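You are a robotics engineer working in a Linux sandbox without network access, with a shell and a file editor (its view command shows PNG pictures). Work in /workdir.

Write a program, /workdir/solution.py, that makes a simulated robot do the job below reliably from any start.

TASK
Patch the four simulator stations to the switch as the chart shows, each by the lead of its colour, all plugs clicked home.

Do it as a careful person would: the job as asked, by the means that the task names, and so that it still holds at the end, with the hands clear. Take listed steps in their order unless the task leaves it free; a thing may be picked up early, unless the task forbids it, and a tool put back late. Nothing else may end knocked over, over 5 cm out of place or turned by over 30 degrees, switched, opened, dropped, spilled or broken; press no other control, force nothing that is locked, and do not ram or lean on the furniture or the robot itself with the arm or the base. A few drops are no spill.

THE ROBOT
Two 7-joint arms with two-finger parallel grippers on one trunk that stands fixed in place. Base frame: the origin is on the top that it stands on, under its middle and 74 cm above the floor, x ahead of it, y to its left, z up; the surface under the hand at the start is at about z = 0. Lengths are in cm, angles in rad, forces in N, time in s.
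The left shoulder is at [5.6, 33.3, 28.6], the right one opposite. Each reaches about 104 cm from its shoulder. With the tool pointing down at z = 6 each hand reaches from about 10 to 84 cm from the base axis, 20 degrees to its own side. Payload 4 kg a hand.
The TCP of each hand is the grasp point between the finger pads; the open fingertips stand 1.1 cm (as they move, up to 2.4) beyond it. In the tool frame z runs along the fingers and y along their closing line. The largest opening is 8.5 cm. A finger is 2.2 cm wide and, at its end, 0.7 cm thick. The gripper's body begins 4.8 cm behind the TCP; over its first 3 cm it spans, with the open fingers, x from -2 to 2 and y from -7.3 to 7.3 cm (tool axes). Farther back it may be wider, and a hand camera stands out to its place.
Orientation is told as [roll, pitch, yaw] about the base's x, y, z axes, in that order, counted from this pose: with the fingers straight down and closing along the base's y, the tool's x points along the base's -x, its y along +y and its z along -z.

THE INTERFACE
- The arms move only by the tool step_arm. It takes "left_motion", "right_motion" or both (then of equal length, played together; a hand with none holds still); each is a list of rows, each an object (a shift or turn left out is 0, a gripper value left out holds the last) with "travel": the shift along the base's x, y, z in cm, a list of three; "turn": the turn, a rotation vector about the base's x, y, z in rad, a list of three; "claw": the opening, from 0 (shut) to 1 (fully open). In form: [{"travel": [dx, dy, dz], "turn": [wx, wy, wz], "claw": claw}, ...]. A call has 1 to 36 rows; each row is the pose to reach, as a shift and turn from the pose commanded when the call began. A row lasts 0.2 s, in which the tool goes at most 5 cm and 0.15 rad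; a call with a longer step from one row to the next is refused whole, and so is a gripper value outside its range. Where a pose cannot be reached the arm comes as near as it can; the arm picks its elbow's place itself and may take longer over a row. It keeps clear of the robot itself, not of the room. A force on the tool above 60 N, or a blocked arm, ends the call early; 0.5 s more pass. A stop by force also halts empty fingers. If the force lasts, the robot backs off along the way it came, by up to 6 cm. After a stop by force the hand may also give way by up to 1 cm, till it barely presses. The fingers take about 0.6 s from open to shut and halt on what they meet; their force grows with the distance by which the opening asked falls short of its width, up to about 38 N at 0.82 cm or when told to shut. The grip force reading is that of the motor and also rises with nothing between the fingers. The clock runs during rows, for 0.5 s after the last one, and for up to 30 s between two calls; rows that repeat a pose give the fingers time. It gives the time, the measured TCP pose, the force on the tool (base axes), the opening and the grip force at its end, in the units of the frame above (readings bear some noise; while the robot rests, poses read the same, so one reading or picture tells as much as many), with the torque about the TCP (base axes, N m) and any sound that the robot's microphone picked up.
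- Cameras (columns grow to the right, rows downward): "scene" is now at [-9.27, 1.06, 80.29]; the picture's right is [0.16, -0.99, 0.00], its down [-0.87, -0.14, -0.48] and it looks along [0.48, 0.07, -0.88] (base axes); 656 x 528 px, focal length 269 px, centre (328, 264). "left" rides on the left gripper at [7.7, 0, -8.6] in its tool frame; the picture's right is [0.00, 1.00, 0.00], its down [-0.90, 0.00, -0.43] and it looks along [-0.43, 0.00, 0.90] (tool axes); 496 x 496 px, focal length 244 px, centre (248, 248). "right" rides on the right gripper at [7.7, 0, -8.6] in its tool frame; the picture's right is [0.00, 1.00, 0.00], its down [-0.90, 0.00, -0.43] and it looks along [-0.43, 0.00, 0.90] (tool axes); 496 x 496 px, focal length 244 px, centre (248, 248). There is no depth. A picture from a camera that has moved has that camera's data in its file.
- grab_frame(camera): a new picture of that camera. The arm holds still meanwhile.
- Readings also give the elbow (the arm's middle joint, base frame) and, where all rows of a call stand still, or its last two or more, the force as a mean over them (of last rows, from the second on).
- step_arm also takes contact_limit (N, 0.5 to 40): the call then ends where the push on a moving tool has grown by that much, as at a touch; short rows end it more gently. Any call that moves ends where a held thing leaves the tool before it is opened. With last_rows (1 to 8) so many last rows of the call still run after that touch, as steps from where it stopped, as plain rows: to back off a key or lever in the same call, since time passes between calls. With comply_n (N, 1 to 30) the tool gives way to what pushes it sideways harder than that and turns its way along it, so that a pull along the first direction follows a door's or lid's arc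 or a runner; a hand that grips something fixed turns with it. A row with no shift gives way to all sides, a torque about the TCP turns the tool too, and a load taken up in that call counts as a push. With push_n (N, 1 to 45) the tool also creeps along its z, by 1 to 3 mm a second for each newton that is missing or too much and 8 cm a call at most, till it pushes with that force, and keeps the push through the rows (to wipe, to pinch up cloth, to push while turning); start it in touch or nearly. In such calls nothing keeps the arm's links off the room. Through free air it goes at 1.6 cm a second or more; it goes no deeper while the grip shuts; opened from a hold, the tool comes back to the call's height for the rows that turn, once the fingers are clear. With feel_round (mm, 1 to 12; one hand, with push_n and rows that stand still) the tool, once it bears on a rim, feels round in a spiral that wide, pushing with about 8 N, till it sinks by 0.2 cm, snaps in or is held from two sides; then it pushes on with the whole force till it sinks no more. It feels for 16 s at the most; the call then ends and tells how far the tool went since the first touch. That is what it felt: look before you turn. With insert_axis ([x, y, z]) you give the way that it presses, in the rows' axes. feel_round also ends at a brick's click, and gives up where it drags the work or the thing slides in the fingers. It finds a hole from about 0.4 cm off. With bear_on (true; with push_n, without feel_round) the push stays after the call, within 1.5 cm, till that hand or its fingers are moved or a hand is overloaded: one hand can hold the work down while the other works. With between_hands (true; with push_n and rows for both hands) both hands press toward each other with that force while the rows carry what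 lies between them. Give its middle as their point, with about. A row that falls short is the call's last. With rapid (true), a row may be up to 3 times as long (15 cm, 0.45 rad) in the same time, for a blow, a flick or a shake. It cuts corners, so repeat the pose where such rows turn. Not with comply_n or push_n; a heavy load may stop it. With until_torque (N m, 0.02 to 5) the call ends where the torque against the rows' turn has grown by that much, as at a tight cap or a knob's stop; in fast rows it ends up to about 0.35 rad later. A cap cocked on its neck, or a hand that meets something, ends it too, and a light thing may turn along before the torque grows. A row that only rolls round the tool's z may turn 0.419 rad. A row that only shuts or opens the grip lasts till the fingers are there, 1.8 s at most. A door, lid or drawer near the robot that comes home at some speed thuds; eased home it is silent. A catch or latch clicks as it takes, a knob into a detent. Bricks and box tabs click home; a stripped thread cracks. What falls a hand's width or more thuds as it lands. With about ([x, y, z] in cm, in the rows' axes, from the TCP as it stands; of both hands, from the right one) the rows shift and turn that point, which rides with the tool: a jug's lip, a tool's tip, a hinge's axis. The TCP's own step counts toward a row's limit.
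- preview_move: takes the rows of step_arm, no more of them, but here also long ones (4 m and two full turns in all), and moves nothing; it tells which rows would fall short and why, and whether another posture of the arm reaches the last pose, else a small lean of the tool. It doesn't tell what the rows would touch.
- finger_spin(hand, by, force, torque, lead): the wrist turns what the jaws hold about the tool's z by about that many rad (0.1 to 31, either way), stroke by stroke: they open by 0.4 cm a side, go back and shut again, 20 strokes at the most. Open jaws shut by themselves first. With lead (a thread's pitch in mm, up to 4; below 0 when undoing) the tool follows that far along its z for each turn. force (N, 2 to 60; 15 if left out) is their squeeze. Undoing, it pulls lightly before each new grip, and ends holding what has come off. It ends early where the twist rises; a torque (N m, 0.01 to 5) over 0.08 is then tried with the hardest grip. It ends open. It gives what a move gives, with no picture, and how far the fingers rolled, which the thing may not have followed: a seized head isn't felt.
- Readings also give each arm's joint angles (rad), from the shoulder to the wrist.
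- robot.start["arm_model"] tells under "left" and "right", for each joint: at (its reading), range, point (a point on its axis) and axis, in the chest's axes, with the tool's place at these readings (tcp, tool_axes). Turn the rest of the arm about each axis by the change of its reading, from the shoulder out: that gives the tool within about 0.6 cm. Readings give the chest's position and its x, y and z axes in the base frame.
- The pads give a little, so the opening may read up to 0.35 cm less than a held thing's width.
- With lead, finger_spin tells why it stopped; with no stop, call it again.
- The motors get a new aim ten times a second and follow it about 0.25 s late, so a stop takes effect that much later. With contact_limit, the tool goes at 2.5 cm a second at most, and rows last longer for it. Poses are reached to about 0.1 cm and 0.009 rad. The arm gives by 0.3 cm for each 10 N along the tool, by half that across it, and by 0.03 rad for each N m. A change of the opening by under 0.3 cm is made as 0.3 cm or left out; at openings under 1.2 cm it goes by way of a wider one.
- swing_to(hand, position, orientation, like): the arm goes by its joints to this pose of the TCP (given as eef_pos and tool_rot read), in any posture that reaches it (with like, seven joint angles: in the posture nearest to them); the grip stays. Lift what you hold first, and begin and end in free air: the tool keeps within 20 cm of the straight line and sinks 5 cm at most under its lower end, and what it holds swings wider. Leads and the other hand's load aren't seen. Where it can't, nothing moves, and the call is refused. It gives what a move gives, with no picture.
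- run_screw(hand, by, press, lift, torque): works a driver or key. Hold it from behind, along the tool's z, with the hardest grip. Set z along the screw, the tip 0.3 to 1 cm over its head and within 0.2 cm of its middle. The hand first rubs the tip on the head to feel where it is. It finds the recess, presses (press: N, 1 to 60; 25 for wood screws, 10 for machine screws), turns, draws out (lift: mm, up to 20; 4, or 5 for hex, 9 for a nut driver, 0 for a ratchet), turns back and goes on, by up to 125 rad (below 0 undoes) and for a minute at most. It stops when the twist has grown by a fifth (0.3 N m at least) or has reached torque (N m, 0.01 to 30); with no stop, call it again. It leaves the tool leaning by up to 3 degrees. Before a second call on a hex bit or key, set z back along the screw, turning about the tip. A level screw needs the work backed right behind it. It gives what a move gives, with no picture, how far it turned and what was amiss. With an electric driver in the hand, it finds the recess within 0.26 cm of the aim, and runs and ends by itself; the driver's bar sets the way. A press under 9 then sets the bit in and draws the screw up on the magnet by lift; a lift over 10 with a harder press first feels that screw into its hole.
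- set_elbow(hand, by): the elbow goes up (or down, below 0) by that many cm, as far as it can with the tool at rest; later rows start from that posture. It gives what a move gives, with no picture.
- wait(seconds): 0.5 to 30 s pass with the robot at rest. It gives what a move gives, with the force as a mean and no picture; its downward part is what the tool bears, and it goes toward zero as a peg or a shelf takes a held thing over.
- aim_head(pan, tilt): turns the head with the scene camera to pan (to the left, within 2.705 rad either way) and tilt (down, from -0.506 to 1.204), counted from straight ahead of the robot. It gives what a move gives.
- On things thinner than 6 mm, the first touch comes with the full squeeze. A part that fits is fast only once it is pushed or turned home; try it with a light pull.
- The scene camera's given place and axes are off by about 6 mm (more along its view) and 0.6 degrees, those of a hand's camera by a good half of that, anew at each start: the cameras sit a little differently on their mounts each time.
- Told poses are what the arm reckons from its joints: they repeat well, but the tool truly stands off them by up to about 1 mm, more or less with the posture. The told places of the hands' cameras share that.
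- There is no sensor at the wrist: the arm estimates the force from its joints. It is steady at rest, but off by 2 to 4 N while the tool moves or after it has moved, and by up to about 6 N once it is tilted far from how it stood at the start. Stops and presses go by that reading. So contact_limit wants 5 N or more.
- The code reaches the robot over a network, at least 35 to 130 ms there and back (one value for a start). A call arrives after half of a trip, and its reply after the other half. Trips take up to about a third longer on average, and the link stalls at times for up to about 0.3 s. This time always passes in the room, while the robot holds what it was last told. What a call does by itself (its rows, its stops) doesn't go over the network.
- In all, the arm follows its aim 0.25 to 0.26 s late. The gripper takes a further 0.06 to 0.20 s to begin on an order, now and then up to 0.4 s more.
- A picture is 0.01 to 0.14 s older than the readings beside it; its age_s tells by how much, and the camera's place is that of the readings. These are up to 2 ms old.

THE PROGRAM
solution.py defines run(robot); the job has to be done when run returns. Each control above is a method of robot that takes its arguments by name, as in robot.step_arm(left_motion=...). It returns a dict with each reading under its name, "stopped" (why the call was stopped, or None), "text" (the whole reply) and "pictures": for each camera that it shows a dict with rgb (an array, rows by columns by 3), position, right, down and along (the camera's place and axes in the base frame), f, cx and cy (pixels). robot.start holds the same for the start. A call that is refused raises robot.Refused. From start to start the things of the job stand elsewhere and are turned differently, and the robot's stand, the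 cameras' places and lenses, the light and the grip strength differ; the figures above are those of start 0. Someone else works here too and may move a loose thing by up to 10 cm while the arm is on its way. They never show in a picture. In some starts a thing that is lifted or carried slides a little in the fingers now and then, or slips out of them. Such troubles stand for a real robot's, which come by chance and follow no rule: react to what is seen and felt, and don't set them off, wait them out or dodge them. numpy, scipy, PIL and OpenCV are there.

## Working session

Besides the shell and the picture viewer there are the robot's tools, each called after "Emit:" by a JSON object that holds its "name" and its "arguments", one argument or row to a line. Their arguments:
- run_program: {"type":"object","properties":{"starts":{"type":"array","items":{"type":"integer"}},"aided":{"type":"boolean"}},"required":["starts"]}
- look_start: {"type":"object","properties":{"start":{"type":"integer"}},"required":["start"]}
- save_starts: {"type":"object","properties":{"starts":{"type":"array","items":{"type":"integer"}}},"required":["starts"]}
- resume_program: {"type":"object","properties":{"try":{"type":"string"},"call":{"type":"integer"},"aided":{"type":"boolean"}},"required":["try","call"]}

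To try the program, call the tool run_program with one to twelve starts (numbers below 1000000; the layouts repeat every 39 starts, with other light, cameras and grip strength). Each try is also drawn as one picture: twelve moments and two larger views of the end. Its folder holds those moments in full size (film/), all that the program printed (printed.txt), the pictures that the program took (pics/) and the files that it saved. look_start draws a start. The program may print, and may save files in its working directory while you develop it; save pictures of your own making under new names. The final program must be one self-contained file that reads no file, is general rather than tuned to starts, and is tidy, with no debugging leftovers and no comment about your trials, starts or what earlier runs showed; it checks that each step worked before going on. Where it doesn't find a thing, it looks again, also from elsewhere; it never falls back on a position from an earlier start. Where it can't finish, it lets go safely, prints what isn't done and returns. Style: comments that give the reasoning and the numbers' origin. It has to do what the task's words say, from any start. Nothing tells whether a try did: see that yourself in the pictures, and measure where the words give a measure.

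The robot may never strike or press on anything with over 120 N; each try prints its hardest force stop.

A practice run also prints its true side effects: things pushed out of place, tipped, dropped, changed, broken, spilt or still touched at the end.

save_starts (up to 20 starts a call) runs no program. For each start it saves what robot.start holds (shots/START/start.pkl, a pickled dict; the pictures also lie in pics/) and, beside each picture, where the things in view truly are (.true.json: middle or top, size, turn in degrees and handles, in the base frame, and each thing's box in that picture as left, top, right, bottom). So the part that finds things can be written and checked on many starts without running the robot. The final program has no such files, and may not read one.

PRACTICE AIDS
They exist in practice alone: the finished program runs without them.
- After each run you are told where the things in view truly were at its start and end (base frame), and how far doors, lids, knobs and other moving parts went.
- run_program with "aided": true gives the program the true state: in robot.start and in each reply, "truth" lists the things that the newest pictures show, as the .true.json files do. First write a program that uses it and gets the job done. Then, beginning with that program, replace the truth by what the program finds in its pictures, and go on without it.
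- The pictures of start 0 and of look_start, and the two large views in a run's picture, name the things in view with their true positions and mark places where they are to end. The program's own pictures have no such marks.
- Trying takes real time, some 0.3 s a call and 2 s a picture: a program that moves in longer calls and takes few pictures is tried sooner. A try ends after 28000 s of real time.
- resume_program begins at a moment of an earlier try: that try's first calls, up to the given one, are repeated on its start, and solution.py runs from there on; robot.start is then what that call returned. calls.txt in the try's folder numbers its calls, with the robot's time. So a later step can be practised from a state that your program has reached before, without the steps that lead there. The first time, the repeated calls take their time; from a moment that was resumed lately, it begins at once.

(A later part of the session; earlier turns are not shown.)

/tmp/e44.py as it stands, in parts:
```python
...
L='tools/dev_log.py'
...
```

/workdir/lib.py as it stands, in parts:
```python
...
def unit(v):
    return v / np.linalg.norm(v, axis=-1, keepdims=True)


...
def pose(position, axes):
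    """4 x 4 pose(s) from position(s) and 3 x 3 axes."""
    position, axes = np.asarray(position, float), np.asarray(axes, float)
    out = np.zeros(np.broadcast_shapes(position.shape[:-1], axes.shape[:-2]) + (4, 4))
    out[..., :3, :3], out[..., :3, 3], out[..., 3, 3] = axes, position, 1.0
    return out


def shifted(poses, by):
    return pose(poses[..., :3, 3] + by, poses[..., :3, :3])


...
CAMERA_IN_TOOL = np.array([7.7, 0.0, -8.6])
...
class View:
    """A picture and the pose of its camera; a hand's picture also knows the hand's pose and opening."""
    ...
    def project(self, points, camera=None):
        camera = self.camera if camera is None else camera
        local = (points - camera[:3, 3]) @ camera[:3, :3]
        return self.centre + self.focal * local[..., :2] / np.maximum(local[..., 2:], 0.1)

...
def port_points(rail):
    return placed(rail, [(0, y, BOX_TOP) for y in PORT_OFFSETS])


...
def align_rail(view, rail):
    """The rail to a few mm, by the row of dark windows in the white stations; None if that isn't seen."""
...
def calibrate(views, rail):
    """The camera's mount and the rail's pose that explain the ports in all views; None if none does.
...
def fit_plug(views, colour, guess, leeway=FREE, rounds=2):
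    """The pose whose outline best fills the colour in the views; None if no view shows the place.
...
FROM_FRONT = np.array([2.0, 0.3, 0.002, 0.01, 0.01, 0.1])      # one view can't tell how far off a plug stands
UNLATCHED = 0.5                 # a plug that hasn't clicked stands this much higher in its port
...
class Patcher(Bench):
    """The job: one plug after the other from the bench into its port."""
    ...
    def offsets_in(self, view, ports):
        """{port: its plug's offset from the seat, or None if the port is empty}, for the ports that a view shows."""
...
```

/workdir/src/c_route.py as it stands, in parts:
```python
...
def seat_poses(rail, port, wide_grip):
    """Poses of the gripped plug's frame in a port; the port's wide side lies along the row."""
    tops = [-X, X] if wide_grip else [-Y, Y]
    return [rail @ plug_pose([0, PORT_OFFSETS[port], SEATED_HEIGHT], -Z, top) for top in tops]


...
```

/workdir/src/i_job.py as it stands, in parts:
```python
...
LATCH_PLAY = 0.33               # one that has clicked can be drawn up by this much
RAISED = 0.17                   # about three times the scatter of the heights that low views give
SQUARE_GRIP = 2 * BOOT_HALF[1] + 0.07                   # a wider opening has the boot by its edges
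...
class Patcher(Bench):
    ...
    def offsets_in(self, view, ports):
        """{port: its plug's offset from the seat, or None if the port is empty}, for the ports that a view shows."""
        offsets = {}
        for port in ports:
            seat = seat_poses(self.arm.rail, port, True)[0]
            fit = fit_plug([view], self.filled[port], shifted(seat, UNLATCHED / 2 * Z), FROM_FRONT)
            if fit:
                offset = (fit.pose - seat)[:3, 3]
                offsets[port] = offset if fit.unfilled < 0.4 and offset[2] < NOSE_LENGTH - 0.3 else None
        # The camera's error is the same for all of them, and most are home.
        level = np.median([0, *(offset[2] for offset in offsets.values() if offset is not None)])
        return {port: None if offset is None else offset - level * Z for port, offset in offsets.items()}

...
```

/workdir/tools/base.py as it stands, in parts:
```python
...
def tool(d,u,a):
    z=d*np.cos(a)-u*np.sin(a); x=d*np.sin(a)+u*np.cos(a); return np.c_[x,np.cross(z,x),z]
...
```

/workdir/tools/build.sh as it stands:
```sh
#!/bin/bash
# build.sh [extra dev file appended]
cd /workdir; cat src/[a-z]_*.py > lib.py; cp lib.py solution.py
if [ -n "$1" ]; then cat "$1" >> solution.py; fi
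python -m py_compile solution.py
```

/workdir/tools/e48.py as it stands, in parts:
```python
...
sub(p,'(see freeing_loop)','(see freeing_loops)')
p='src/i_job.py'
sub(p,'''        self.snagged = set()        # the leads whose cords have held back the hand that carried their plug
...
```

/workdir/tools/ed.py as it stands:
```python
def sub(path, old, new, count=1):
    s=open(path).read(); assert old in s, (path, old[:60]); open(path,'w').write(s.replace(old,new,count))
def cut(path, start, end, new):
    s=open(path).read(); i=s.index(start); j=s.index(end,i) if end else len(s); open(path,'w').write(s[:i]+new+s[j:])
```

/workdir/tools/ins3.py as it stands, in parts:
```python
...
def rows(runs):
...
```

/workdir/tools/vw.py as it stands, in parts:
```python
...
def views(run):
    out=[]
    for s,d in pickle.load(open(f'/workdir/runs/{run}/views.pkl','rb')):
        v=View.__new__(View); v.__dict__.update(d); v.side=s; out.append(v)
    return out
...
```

View /workdir/v/a.png

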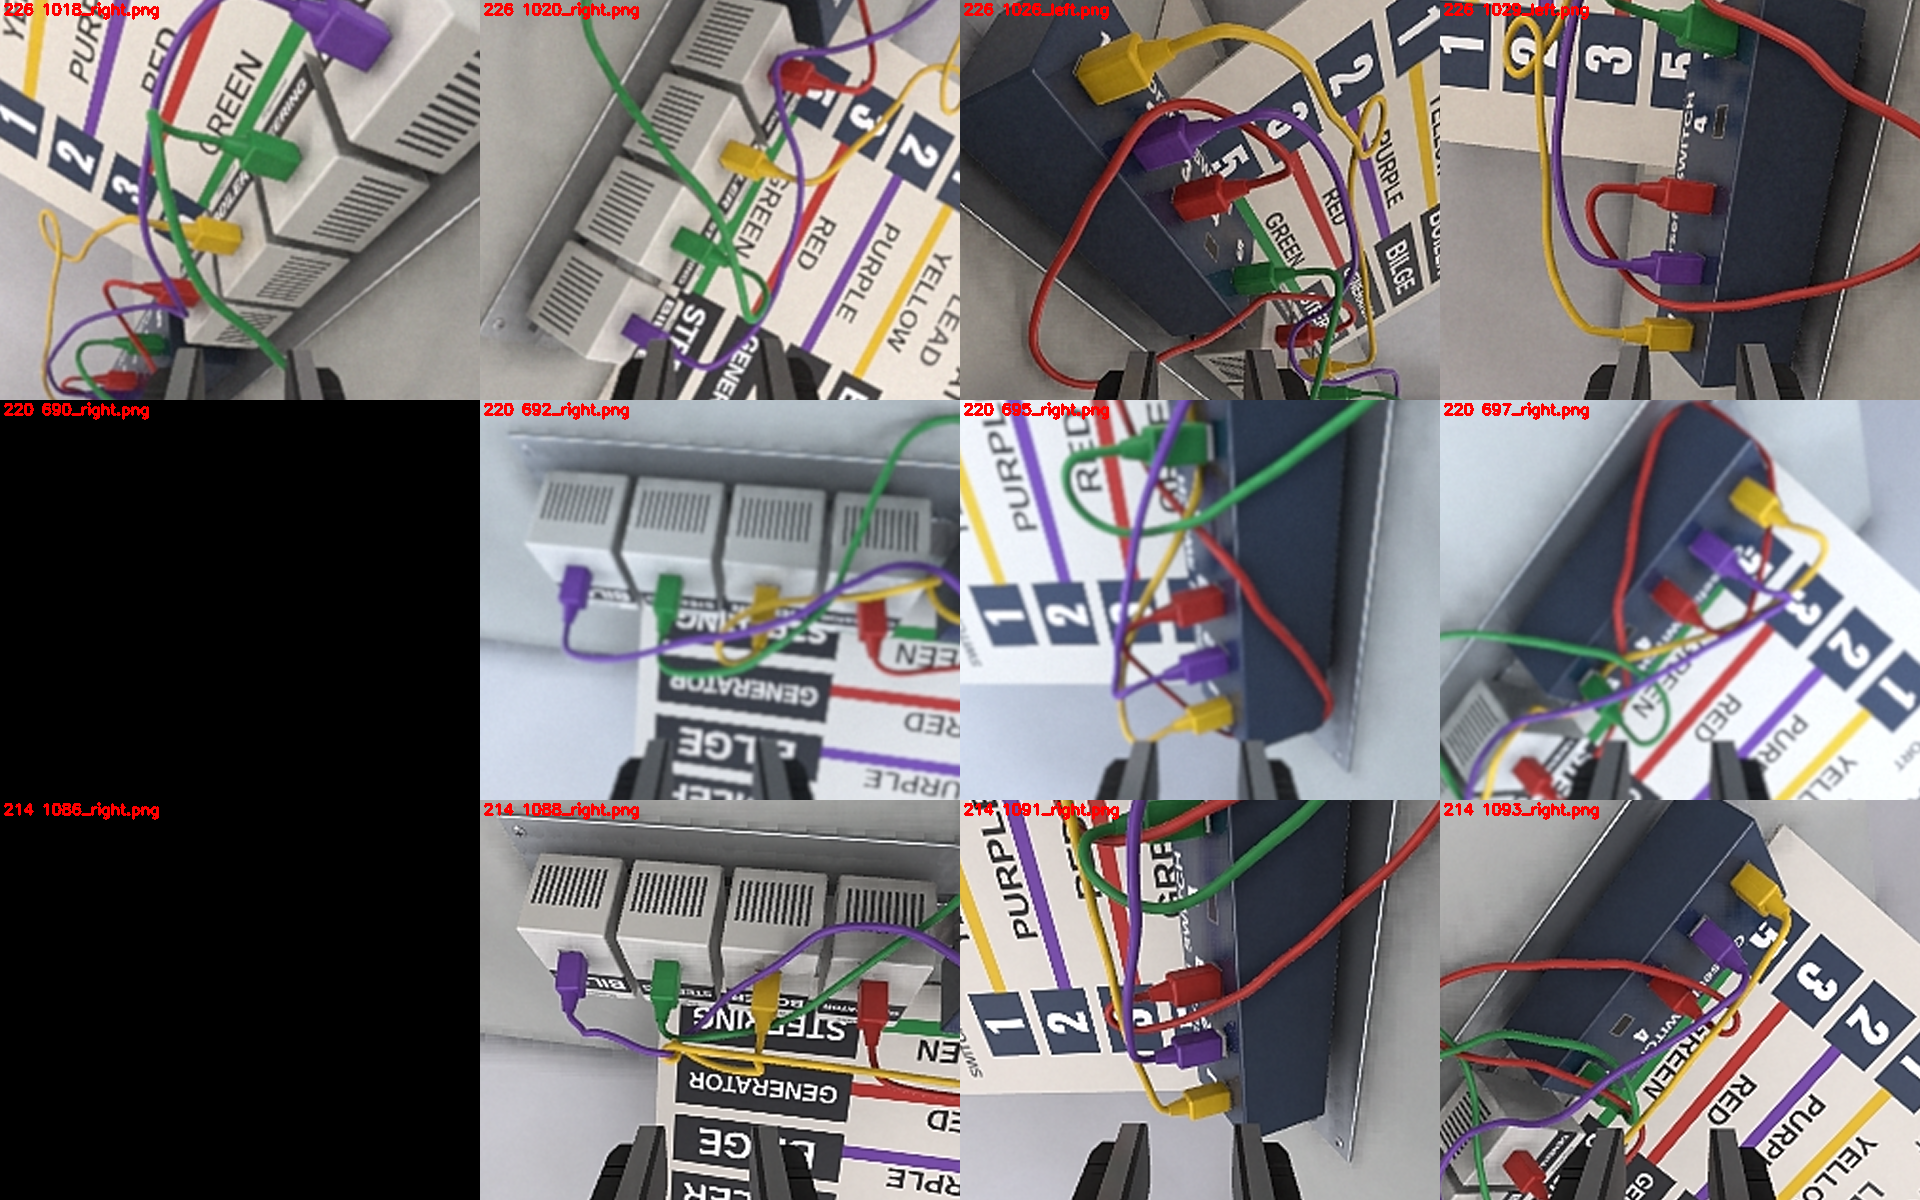

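```bash
cd /workdir && cat > tools/t_end.py <<'E'
import sys,glob,json,cv2,numpy as np,os,pickle
sys.path.insert(0,'/workdir'); from lib import *
np.set_printoptions(precision=2,suppress=True,linewidth=200)
CR=np.array([[0,1,0],[-.9,0,-.43],[-.43,0,.9]]).T; CR=Rotation.from_matrix(CR).as_matrix()
def load(f,mount=np.eye(4)):
    j=json.load(open(f[:-3]+'json')); j['rgb']=cv2.imread(f)[...,::-1]
    v=View(j); tool=v.told@np.linalg.inv(pose(CAMERA_IN_TOOL,CR)); return View(j,mount,tool,2.4)
FILL={0:'yellow',6:'yellow',1:'purple',8:'purple',2:'red',5:'red',4:'green',7:'green'}
RAIL={188:(36.7,11),189:(36.7,11),191:(41.7,16),193:(36.7,11),194:(36.7,11),196:(41.7,21),226:(41.7,46),208:(31.7,16),212:(31.7,16),201:(36.7,11),220:(41.7,11),214:(41.7,11)}
TRUE={189:{1:.1,8:.1},196:{2:.1,4:.1},220:{4:.2},214:{4:.2,1:.2,8:.1}}
def data(s):
    fs=sorted(glob.glob(f'/workdir/runs/048_start{s}/pics/*.png'),key=lambda f:int(os.path.basename(f).split('_')[0]))
    cal={}
    for side in('left','right'):
        vs=[load(f) for f in fs if side in f and not os.path.basename(f).startswith('000')][:3]
        cal[side]=calibrate(vs,align_rail(vs[0],pose([*RAIL[s],0],np.eye(3))))
    out=[]
    for f in fs[-4:]:
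        m,r=cal['left' if 'left' in f else 'right']; out.append((load(f,m),r))
    return out
if __name__=='__main__':
  D={}
  for s in RAIL:
    D[s]=data(s); print(s,TRUE.get(s,''))
    for v,r in D[s]:
        mids=[port_points(r)[g].mean(0)+Z for g in (list(range(5)),list(range(5,9)))]
        k=int(np.argmin([np.linalg.norm(v.project(m)-v.project(v.camera[:3,3]+20*(v.tool[:3,:3]@[-.24,0,.97]))) for m in mids]))
        class S: pass
        P=S(); P.arm=S(); P.arm.rail=r; P.filled=FILL
        o=Patcher.offsets_in(P,v,[[0,1,2,4],[5,6,7,8]][k])
        print('   el%.0f d%.0f'%(np.degrees(np.arcsin(unit(v.camera[:3,3]-mids[k])[2])),np.linalg.norm(v.camera[:3,3]-mids[k])),{p:None if x is None else round(float(x[2]),2) for p,x in o.items()})
  pickle.dump(D,open('/tmp/end048.pkl','wb'))
E
python tools/t_end.py
```

```text
188 
   el20 d25 {5: 0.0, 6: 0.01, 7: 0.01, 8: -0.06}
   el34 d26 {5: 0.07, 6: -0.02, 7: 0.0, 8: -0.02}
   el27 d25 {0: 0.01, 1: -0.06, 2: 0.05, 4: -0.1}
   el56 d28 {0: 0.0, 1: 0.07, 2: -0.08, 4: -0.07}
189 {1: 0.1, 8: 0.1}
   el21 d26 {5: -0.0, 6: 0.07, 7: -0.02, 8: 0.04}
   el36 d22 {5: -0.13, 6: 0.02, 7: 0.05, 8: 0.0}
   el29 d26 {0: 0.0, 1: 0.07, 2: -0.02, 4: 0.03}
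   el40 d29 {0: 0.0, 1: 0.01, 2: -0.2, 4: 0.3}
191 
   el25 d21 {5: 0.02, 6: 0.05, 7: -0.06, 8: 0.0}
   el19 d25 {5: -0.05, 6: 0.0, 7: 0.01, 8: 0.04}
   el19 d25 {0: 0.05, 1: -0.0, 2: 0.0, 4: -0.02}
   el26 d25 {0: 0.03, 1: 0.01, 2: 0.0, 4: -0.02}
193 
   el28 d26 {5: -0.12, 6: -0.07, 7: 0.05, 8: 0.0}
   el34 d26 {5: 0.02, 6: 0.02, 7: -0.02, 8: -0.01}
   el29 d26 {0: 0.04, 1: -0.08, 2: 0.0, 4: 0.08}
   el57 d29 {0: 0.13, 1: 0.0, 2: 0.06, 4: -0.1}
194 
   el28 d26 {0: 0.0, 1: 0.03, 2: 0.02, 4: -0.05}
   el53 d29 {0: 0.0, 1: 0.28, 2: 0.04, 4: -0.86}
   el24 d22 {5: 0.02, 6: -0.0, 7: 0.0}
   el34 d26 {5: 0.1, 6: -0.07, 7: 0.01, 8: 0.0}
196 {2: 0.1, 4: 0.1}
   el24 d22 {0: -0.02, 1: -0.07, 2: 0.1, 4: 0.09}
   el19 d26 {0: -0.06, 1: -0.1, 2: 0.1, 4: 0.02}
   el19 d26 {5: -0.04, 6: 0.01, 7: 0.03, 8: -0.01}
   el30 d26 {5: -0.02, 6: 0.02, 7: 0.04, 8: 0.0}
226 
   el25 d22 {5: 0.09, 6: -0.01, 7: 0.06, 8: 0.0}
   el28 d26 {5: 0.08, 6: -0.08, 7: 0.15}
   el25 d22 {0: 0.06, 1: -0.02, 2: -0.01, 4: 0.04}
   el24 d22 {0: 0.04, 1: -0.06, 2: 0.02, 4: 0.0}
208 
   el20 d26 {5: 0.03, 6: -0.12, 7: 0.0, 8: 0.03}
   el36 d22 {5: 0.03, 6: -0.01, 7: -0.05, 8: 0.0}
   el28 d26 {0: 0.06, 1: -0.01, 2: 0.0, 4: 0.08}
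   el53 d29 {0: 0.05, 1: -0.03, 2: -0.0, 4: 0.09}
212 
   el20 d25 {5: 0.0, 6: -0.02, 7: -0.0, 8: 0.08}
   el37 d21 {5: 0.09, 6: -0.02, 7: -0.0, 8: 0.04}
   el28 d22 {0: 0.02, 1: -0.03, 2: -0.04, 4: 0.0}
   el56 d29 {0: 0.01, 1: 0.03, 2: -0.07, 4: -0.17}
201 
   el28 d26 {0: 0.01, 1: -0.06, 2: -0.15, 4: 0.0}
   el56 d29 {0: -0.15, 1: 0.26, 2: None, 4: -0.08}
   el24 d22 {5: -0.04, 6: 0.0, 7: 0.02, 8: 0.03}
   el34 d26 {5: -0.04, 6: -0.0, 7: 0.08, 8: 0.0}
220 {4: 0.2}
   el26 d23 {5: 0.07, 6: None, 7: -0.01, 8: 0.01}
   el27 d27 {5: 0.0, 6: 0.11, 7: 0.03, 8: -0.02}
   el18 d23 {0: 0.0, 1: -0.03, 2: -0.01, 4: 0.16}
   el33 d27 {0: 0.01, 1: 0.0, 2: -0.05, 4: 0.12}
214 {4: 0.2, 1: 0.2, 8: 0.1}
   el26 d22 {5: 0.01, 6: 0.03, 7: -0.03, 8: 0.0}
   el28 d26 {5: -0.04, 6: 0.1, 7: -0.02, 8: 0.01}
   el18 d22 {0: -0.09, 1: 0.13, 2: -0.1, 4: 0.15}
   el34 d26 {0: -0.05, 1: 0.17, 2: -0.13, 4: 0.21}
```

```bash
cd /workdir && grep -h -B0 -E "PRESSED|press_down|inspect " runs/04[2345]_*/log.txt | grep -B1 PRESSED | cut -c1-150 | head -70; python - <<'E'
import pickle,glob,collections
c=collections.Counter()
for f in sorted(glob.glob('/workdir/runs/0[34]*/views.pkl'))[-60:]:
    try: L=pickle.load(open(f,'rb'))
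    except Exception: continue
    if L and L[-1][1]['truth']:
        for t in L[-1][1]['truth']:
            if 6<t['centre'][2]<8: c[round(t['centre'][2],2)]+=1
print(sorted(c.items()))
E
```

```text
--
1567.6 #22 v4 press_again PRESSED 6 [ 0.   -0.51  0.67] (1.4s)
--
--
1596.3 #37 v4 press_again PRESSED 4 [ 0.   -0.06  0.21] (1.1s)
--
--
1638.7 #54 v8 press_again PRESSED 6 [ 0.   -0.53  1.2 ] (1.5s)
--
--
1666.5 #68 v8 press_again PRESSED 4 [ 0.   -0.05  0.14] (1.1s)
--
--
1707.9 #85 v12 press_again PRESSED 6 [ 0.   -0.44  1.17] (1.5s)
--
--
 904.1 #409 v96 press_again PRESSED 5 [0.   0.1  0.27] (1.1s)
--
--
 981.4 #444 v100 press_again PRESSED 5 [ 0.   -0.01  0.16] (1.3s)
--
--
1211.2 #536 v122 press_again PRESSED 0 [-0.    0.01  0.15] (0.7s)
--
--
1628.9 #719 v168 press_again PRESSED 5 [-0.   -0.06  0.23] (1.6s)
--
--
1711.6 #756 v172 press_again PRESSED 5 [-0.   -0.11  0.19] (1.3s)
--
--
1919.5 #790 v188 press_again PRESSED 5 [-0.   -0.06  0.29] (1.4s)
--
--
1966.8 #814 v192 press_again PRESSED 0 [0.   0.07 0.14] (0.8s)
--
--
1996.3 #829 v192 press_again PRESSED 5 [-0.   -0.08  0.17] (1.4s)
--
--
 910.9 #444 v95 press_again PRESSED 5 [-0.   -0.08  0.2 ] (1.0s)
--
--
1019.9 #475 v104 press_again PRESSED 6 [ 0.   -0.01  0.14] (1.6s)
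--
--
1066.1 #492 v104 press_again PRESSED 0 [-0.    0.04  0.17] (1.7s)
--
--
1150.7 #528 v108 press_again PRESSED 6 [ 0.   -0.03  0.16] (1.4s)
--
--
 875.3 #400 v98 press_again PRESSED 0 [ 0.   -0.02  0.13] (0.6s)
--
--
 961.2 #436 v102 press_again PRESSED 0 [-0.   -0.12  0.15] (1.3s)
--
--
 878.1 #184 v38 press_again PRESSED 6 [ 0.   -0.04  0.19] (1.5s)
[(6.7, 1), (6.8, 132), (6.9, 11), (7.0, 1), (7.2, 1), (7.6, 1)]
```

```bash
cd /workdir && grep -c "get at the raised" runs/04[2-5]_*/log.txt | grep -v ":0"; cat > tools/t_end2.py <<'E'
from t_end import *
D=pickle.load(open('/tmp/end048.pkl','rb')); rows=[]
for s in D:
    best={}
    for v,r in D[s]:
        mids=[port_points(r)[g].mean(0)+Z for g in (list(range(5)),list(range(5,9)))]
        k=int(np.argmin([np.linalg.norm(v.project(m)-v.project(v.camera[:3,3]+20*(v.tool[:3,:3]@[-.24,0,.97]))) for m in mids]))
        el=unit(v.camera[:3,3]-mids[k])[2]
        if k not in best or el<best[k][0]: best[k]=(el,v,r)
    for k,(el,v,r) in best.items():
        raw={}
        for p in [[0,1,2,4],[5,6,7,8]][k]:
            seat=seat_poses(r,p,True)[0]; f=fit_plug([v],FILL[p],shifted(seat,UNLATCHED/2*Z),FROM_FRONT)
            if f and f.unfilled<.4: raw[p]=(f.pose-seat)[2,3]
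        vals=[0,*raw.values()]
        print(s,{p:round(float(x),2) for p,x in raw.items()})
        for p,x in raw.items(): rows.append((TRUE.get(s,{}).get(p,0),x,x-np.median(vals),x-np.percentile(vals,25),x-np.mean(sorted(vals)[:3])))
R=np.array(rows)
for t in (0,.1,.2):
    m=R[R[:,0]==t,1:]; print(t,len(m),'mean',m.mean(0),'sd',m.std(0),'top',np.sort(m,0)[-4:].T.round(2).tolist())
E
cd tools && python t_end2.py
```

```text
188 {5: 0.16, 6: 0.18, 7: 0.18, 8: 0.1}
188 {0: 0.01, 1: -0.06, 2: 0.05, 4: -0.1}
189 {5: -0.0, 6: 0.07, 7: -0.02, 8: 0.04}
189 {0: 0.01, 1: 0.07, 2: -0.02, 4: 0.03}
191 {5: -0.03, 6: 0.02, 7: 0.03, 8: 0.06}
191 {0: 0.02, 1: -0.03, 2: -0.03, 4: -0.05}
193 {5: -0.27, 6: -0.22, 7: -0.1, 8: -0.14}
193 {0: 0.1, 1: -0.02, 2: 0.06, 4: 0.13}
194 {0: 0.08, 1: 0.11, 2: 0.1, 4: 0.04}
194 {5: 0.05, 6: 0.03, 7: 0.03}
196 {0: -0.06, 1: -0.1, 2: 0.1, 4: 0.02}
196 {5: -0.04, 6: 0.01, 7: 0.03, 8: -0.01}
226 {5: 0.33, 6: 0.23, 7: 0.3, 8: 0.24}
226 {0: 0.18, 1: 0.07, 2: 0.16, 4: 0.14}
208 {5: 0.1, 6: -0.05, 7: 0.07, 8: 0.1}
208 {0: 0.08, 1: 0.01, 2: 0.01, 4: 0.1}
212 {5: -0.04, 6: -0.06, 7: -0.05, 8: 0.04}
212 {0: -0.03, 1: -0.08, 2: -0.1, 4: -0.06}
201 {0: -0.02, 1: -0.1, 2: -0.18, 4: -0.03}
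201 {5: -0.02, 6: 0.03, 7: 0.05, 8: 0.06}
220 {5: 0.13, 7: 0.05, 8: 0.07}
220 {0: -0.01, 1: -0.05, 2: -0.02, 4: 0.15}
214 {5: 0.02, 6: 0.04, 7: -0.02, 8: 0.01}
214 {0: -0.09, 1: 0.13, 2: -0.1, 4: 0.15}
0 86 mean [ 0.02 -0.    0.03  0.03] sd [0.1  0.05 0.04 0.05] top [[0.23, 0.24, 0.3, 0.33], [0.08, 0.08, 0.08, 0.09], [0.1, 0.1, 0.12, 0.13], [0.11, 0.12, 0.14, 0.18]]
0.1 5 mean [0.05 0.05 0.07 0.07] sd [0.03 0.03 0.05 0.04] top [[0.02, 0.04, 0.07, 0.1], [0.02, 0.04, 0.07, 0.1], [0.05, 0.07, 0.08, 0.15], [0.05, 0.07, 0.08, 0.15]]
0.2 3 mean [0.14 0.15 0.21 0.19] sd [0.01 0.01 0.03 0.01] top [[0.13, 0.15, 0.15], [0.13, 0.15, 0.16], [0.17, 0.22, 0.23], [0.17, 0.19, 0.21]]
```

```bash
cd /workdir && PYTHONPATH=tools python - <<'E'
from ed import *
I='src/i_job.py'
sub(I,"RAISED = 0.17                   # about three times the scatter of the heights that low views give","RAISED = 0.14                   # about three times the scatter of the heights that low views give")
sub(I,"""        # The camera's error is the same for all of them, and most are home.
        level = np.median([0, *(offset[2] for offset in offsets.values() if offset is not None)])
""","""        # The camera's error is the same for all of them, and at least the lower ones are home.
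        level = np.percentile([0, *(offset[2] for offset in offsets.values() if offset is not None)], 25)
""")
E
tools/build.sh && diff solution.py old/solution_048.py; cd tools && python t_end.py | grep -A4 -E "^(220|214|196)"
```

```text
1564c1564
< RAISED = 0.14                   # about three times the scatter of the heights that low views give
---
> RAISED = 0.17                   # about three times the scatter of the heights that low views give
2047,2048c2047,2048
<         # The camera's error is the same for all of them, and at least the lower ones are home.
<         level = np.percentile([0, *(offset[2] for offset in offsets.values() if offset is not None)], 25)
---
>         # The camera's error is the same for all of them, and most are home.
>         level = np.median([0, *(offset[2] for offset in offsets.values() if offset is not None)])
196 {2: 0.1, 4: 0.1}
   el24 d22 {0: 0.0, 1: -0.06, 2: 0.11, 4: 0.1}
   el19 d26 {0: 0.0, 1: -0.04, 2: 0.15, 4: 0.08}
   el19 d26 {5: -0.03, 6: 0.01, 7: 0.03, 8: 0.0}
   el30 d26 {5: -0.01, 6: 0.04, 7: 0.05, 8: 0.02}
--
220 {4: 0.2}
   el26 d23 {5: 0.09, 6: None, 7: 0.01, 8: 0.03}
   el27 d27 {5: 0.02, 6: 0.13, 7: 0.05, 8: 0.0}
   el18 d23 {0: 0.01, 1: -0.03, 2: 0.0, 4: 0.17}
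   el33 d27 {0: 0.03, 1: 0.02, 2: -0.03, 4: 0.14}
214 {4: 0.2, 1: 0.2, 8: 0.1}
   el26 d22 {5: 0.02, 6: 0.04, 7: -0.02, 8: 0.01}
   el28 d26 {5: -0.02, 6: 0.12, 7: 0.0, 8: 0.03}
   el18 d22 {0: 0.0, 1: 0.22, 2: -0.01, 4: 0.23}
   el34 d26 {0: 0.0, 1: 0.21, 2: -0.08, 4: 0.26}
```

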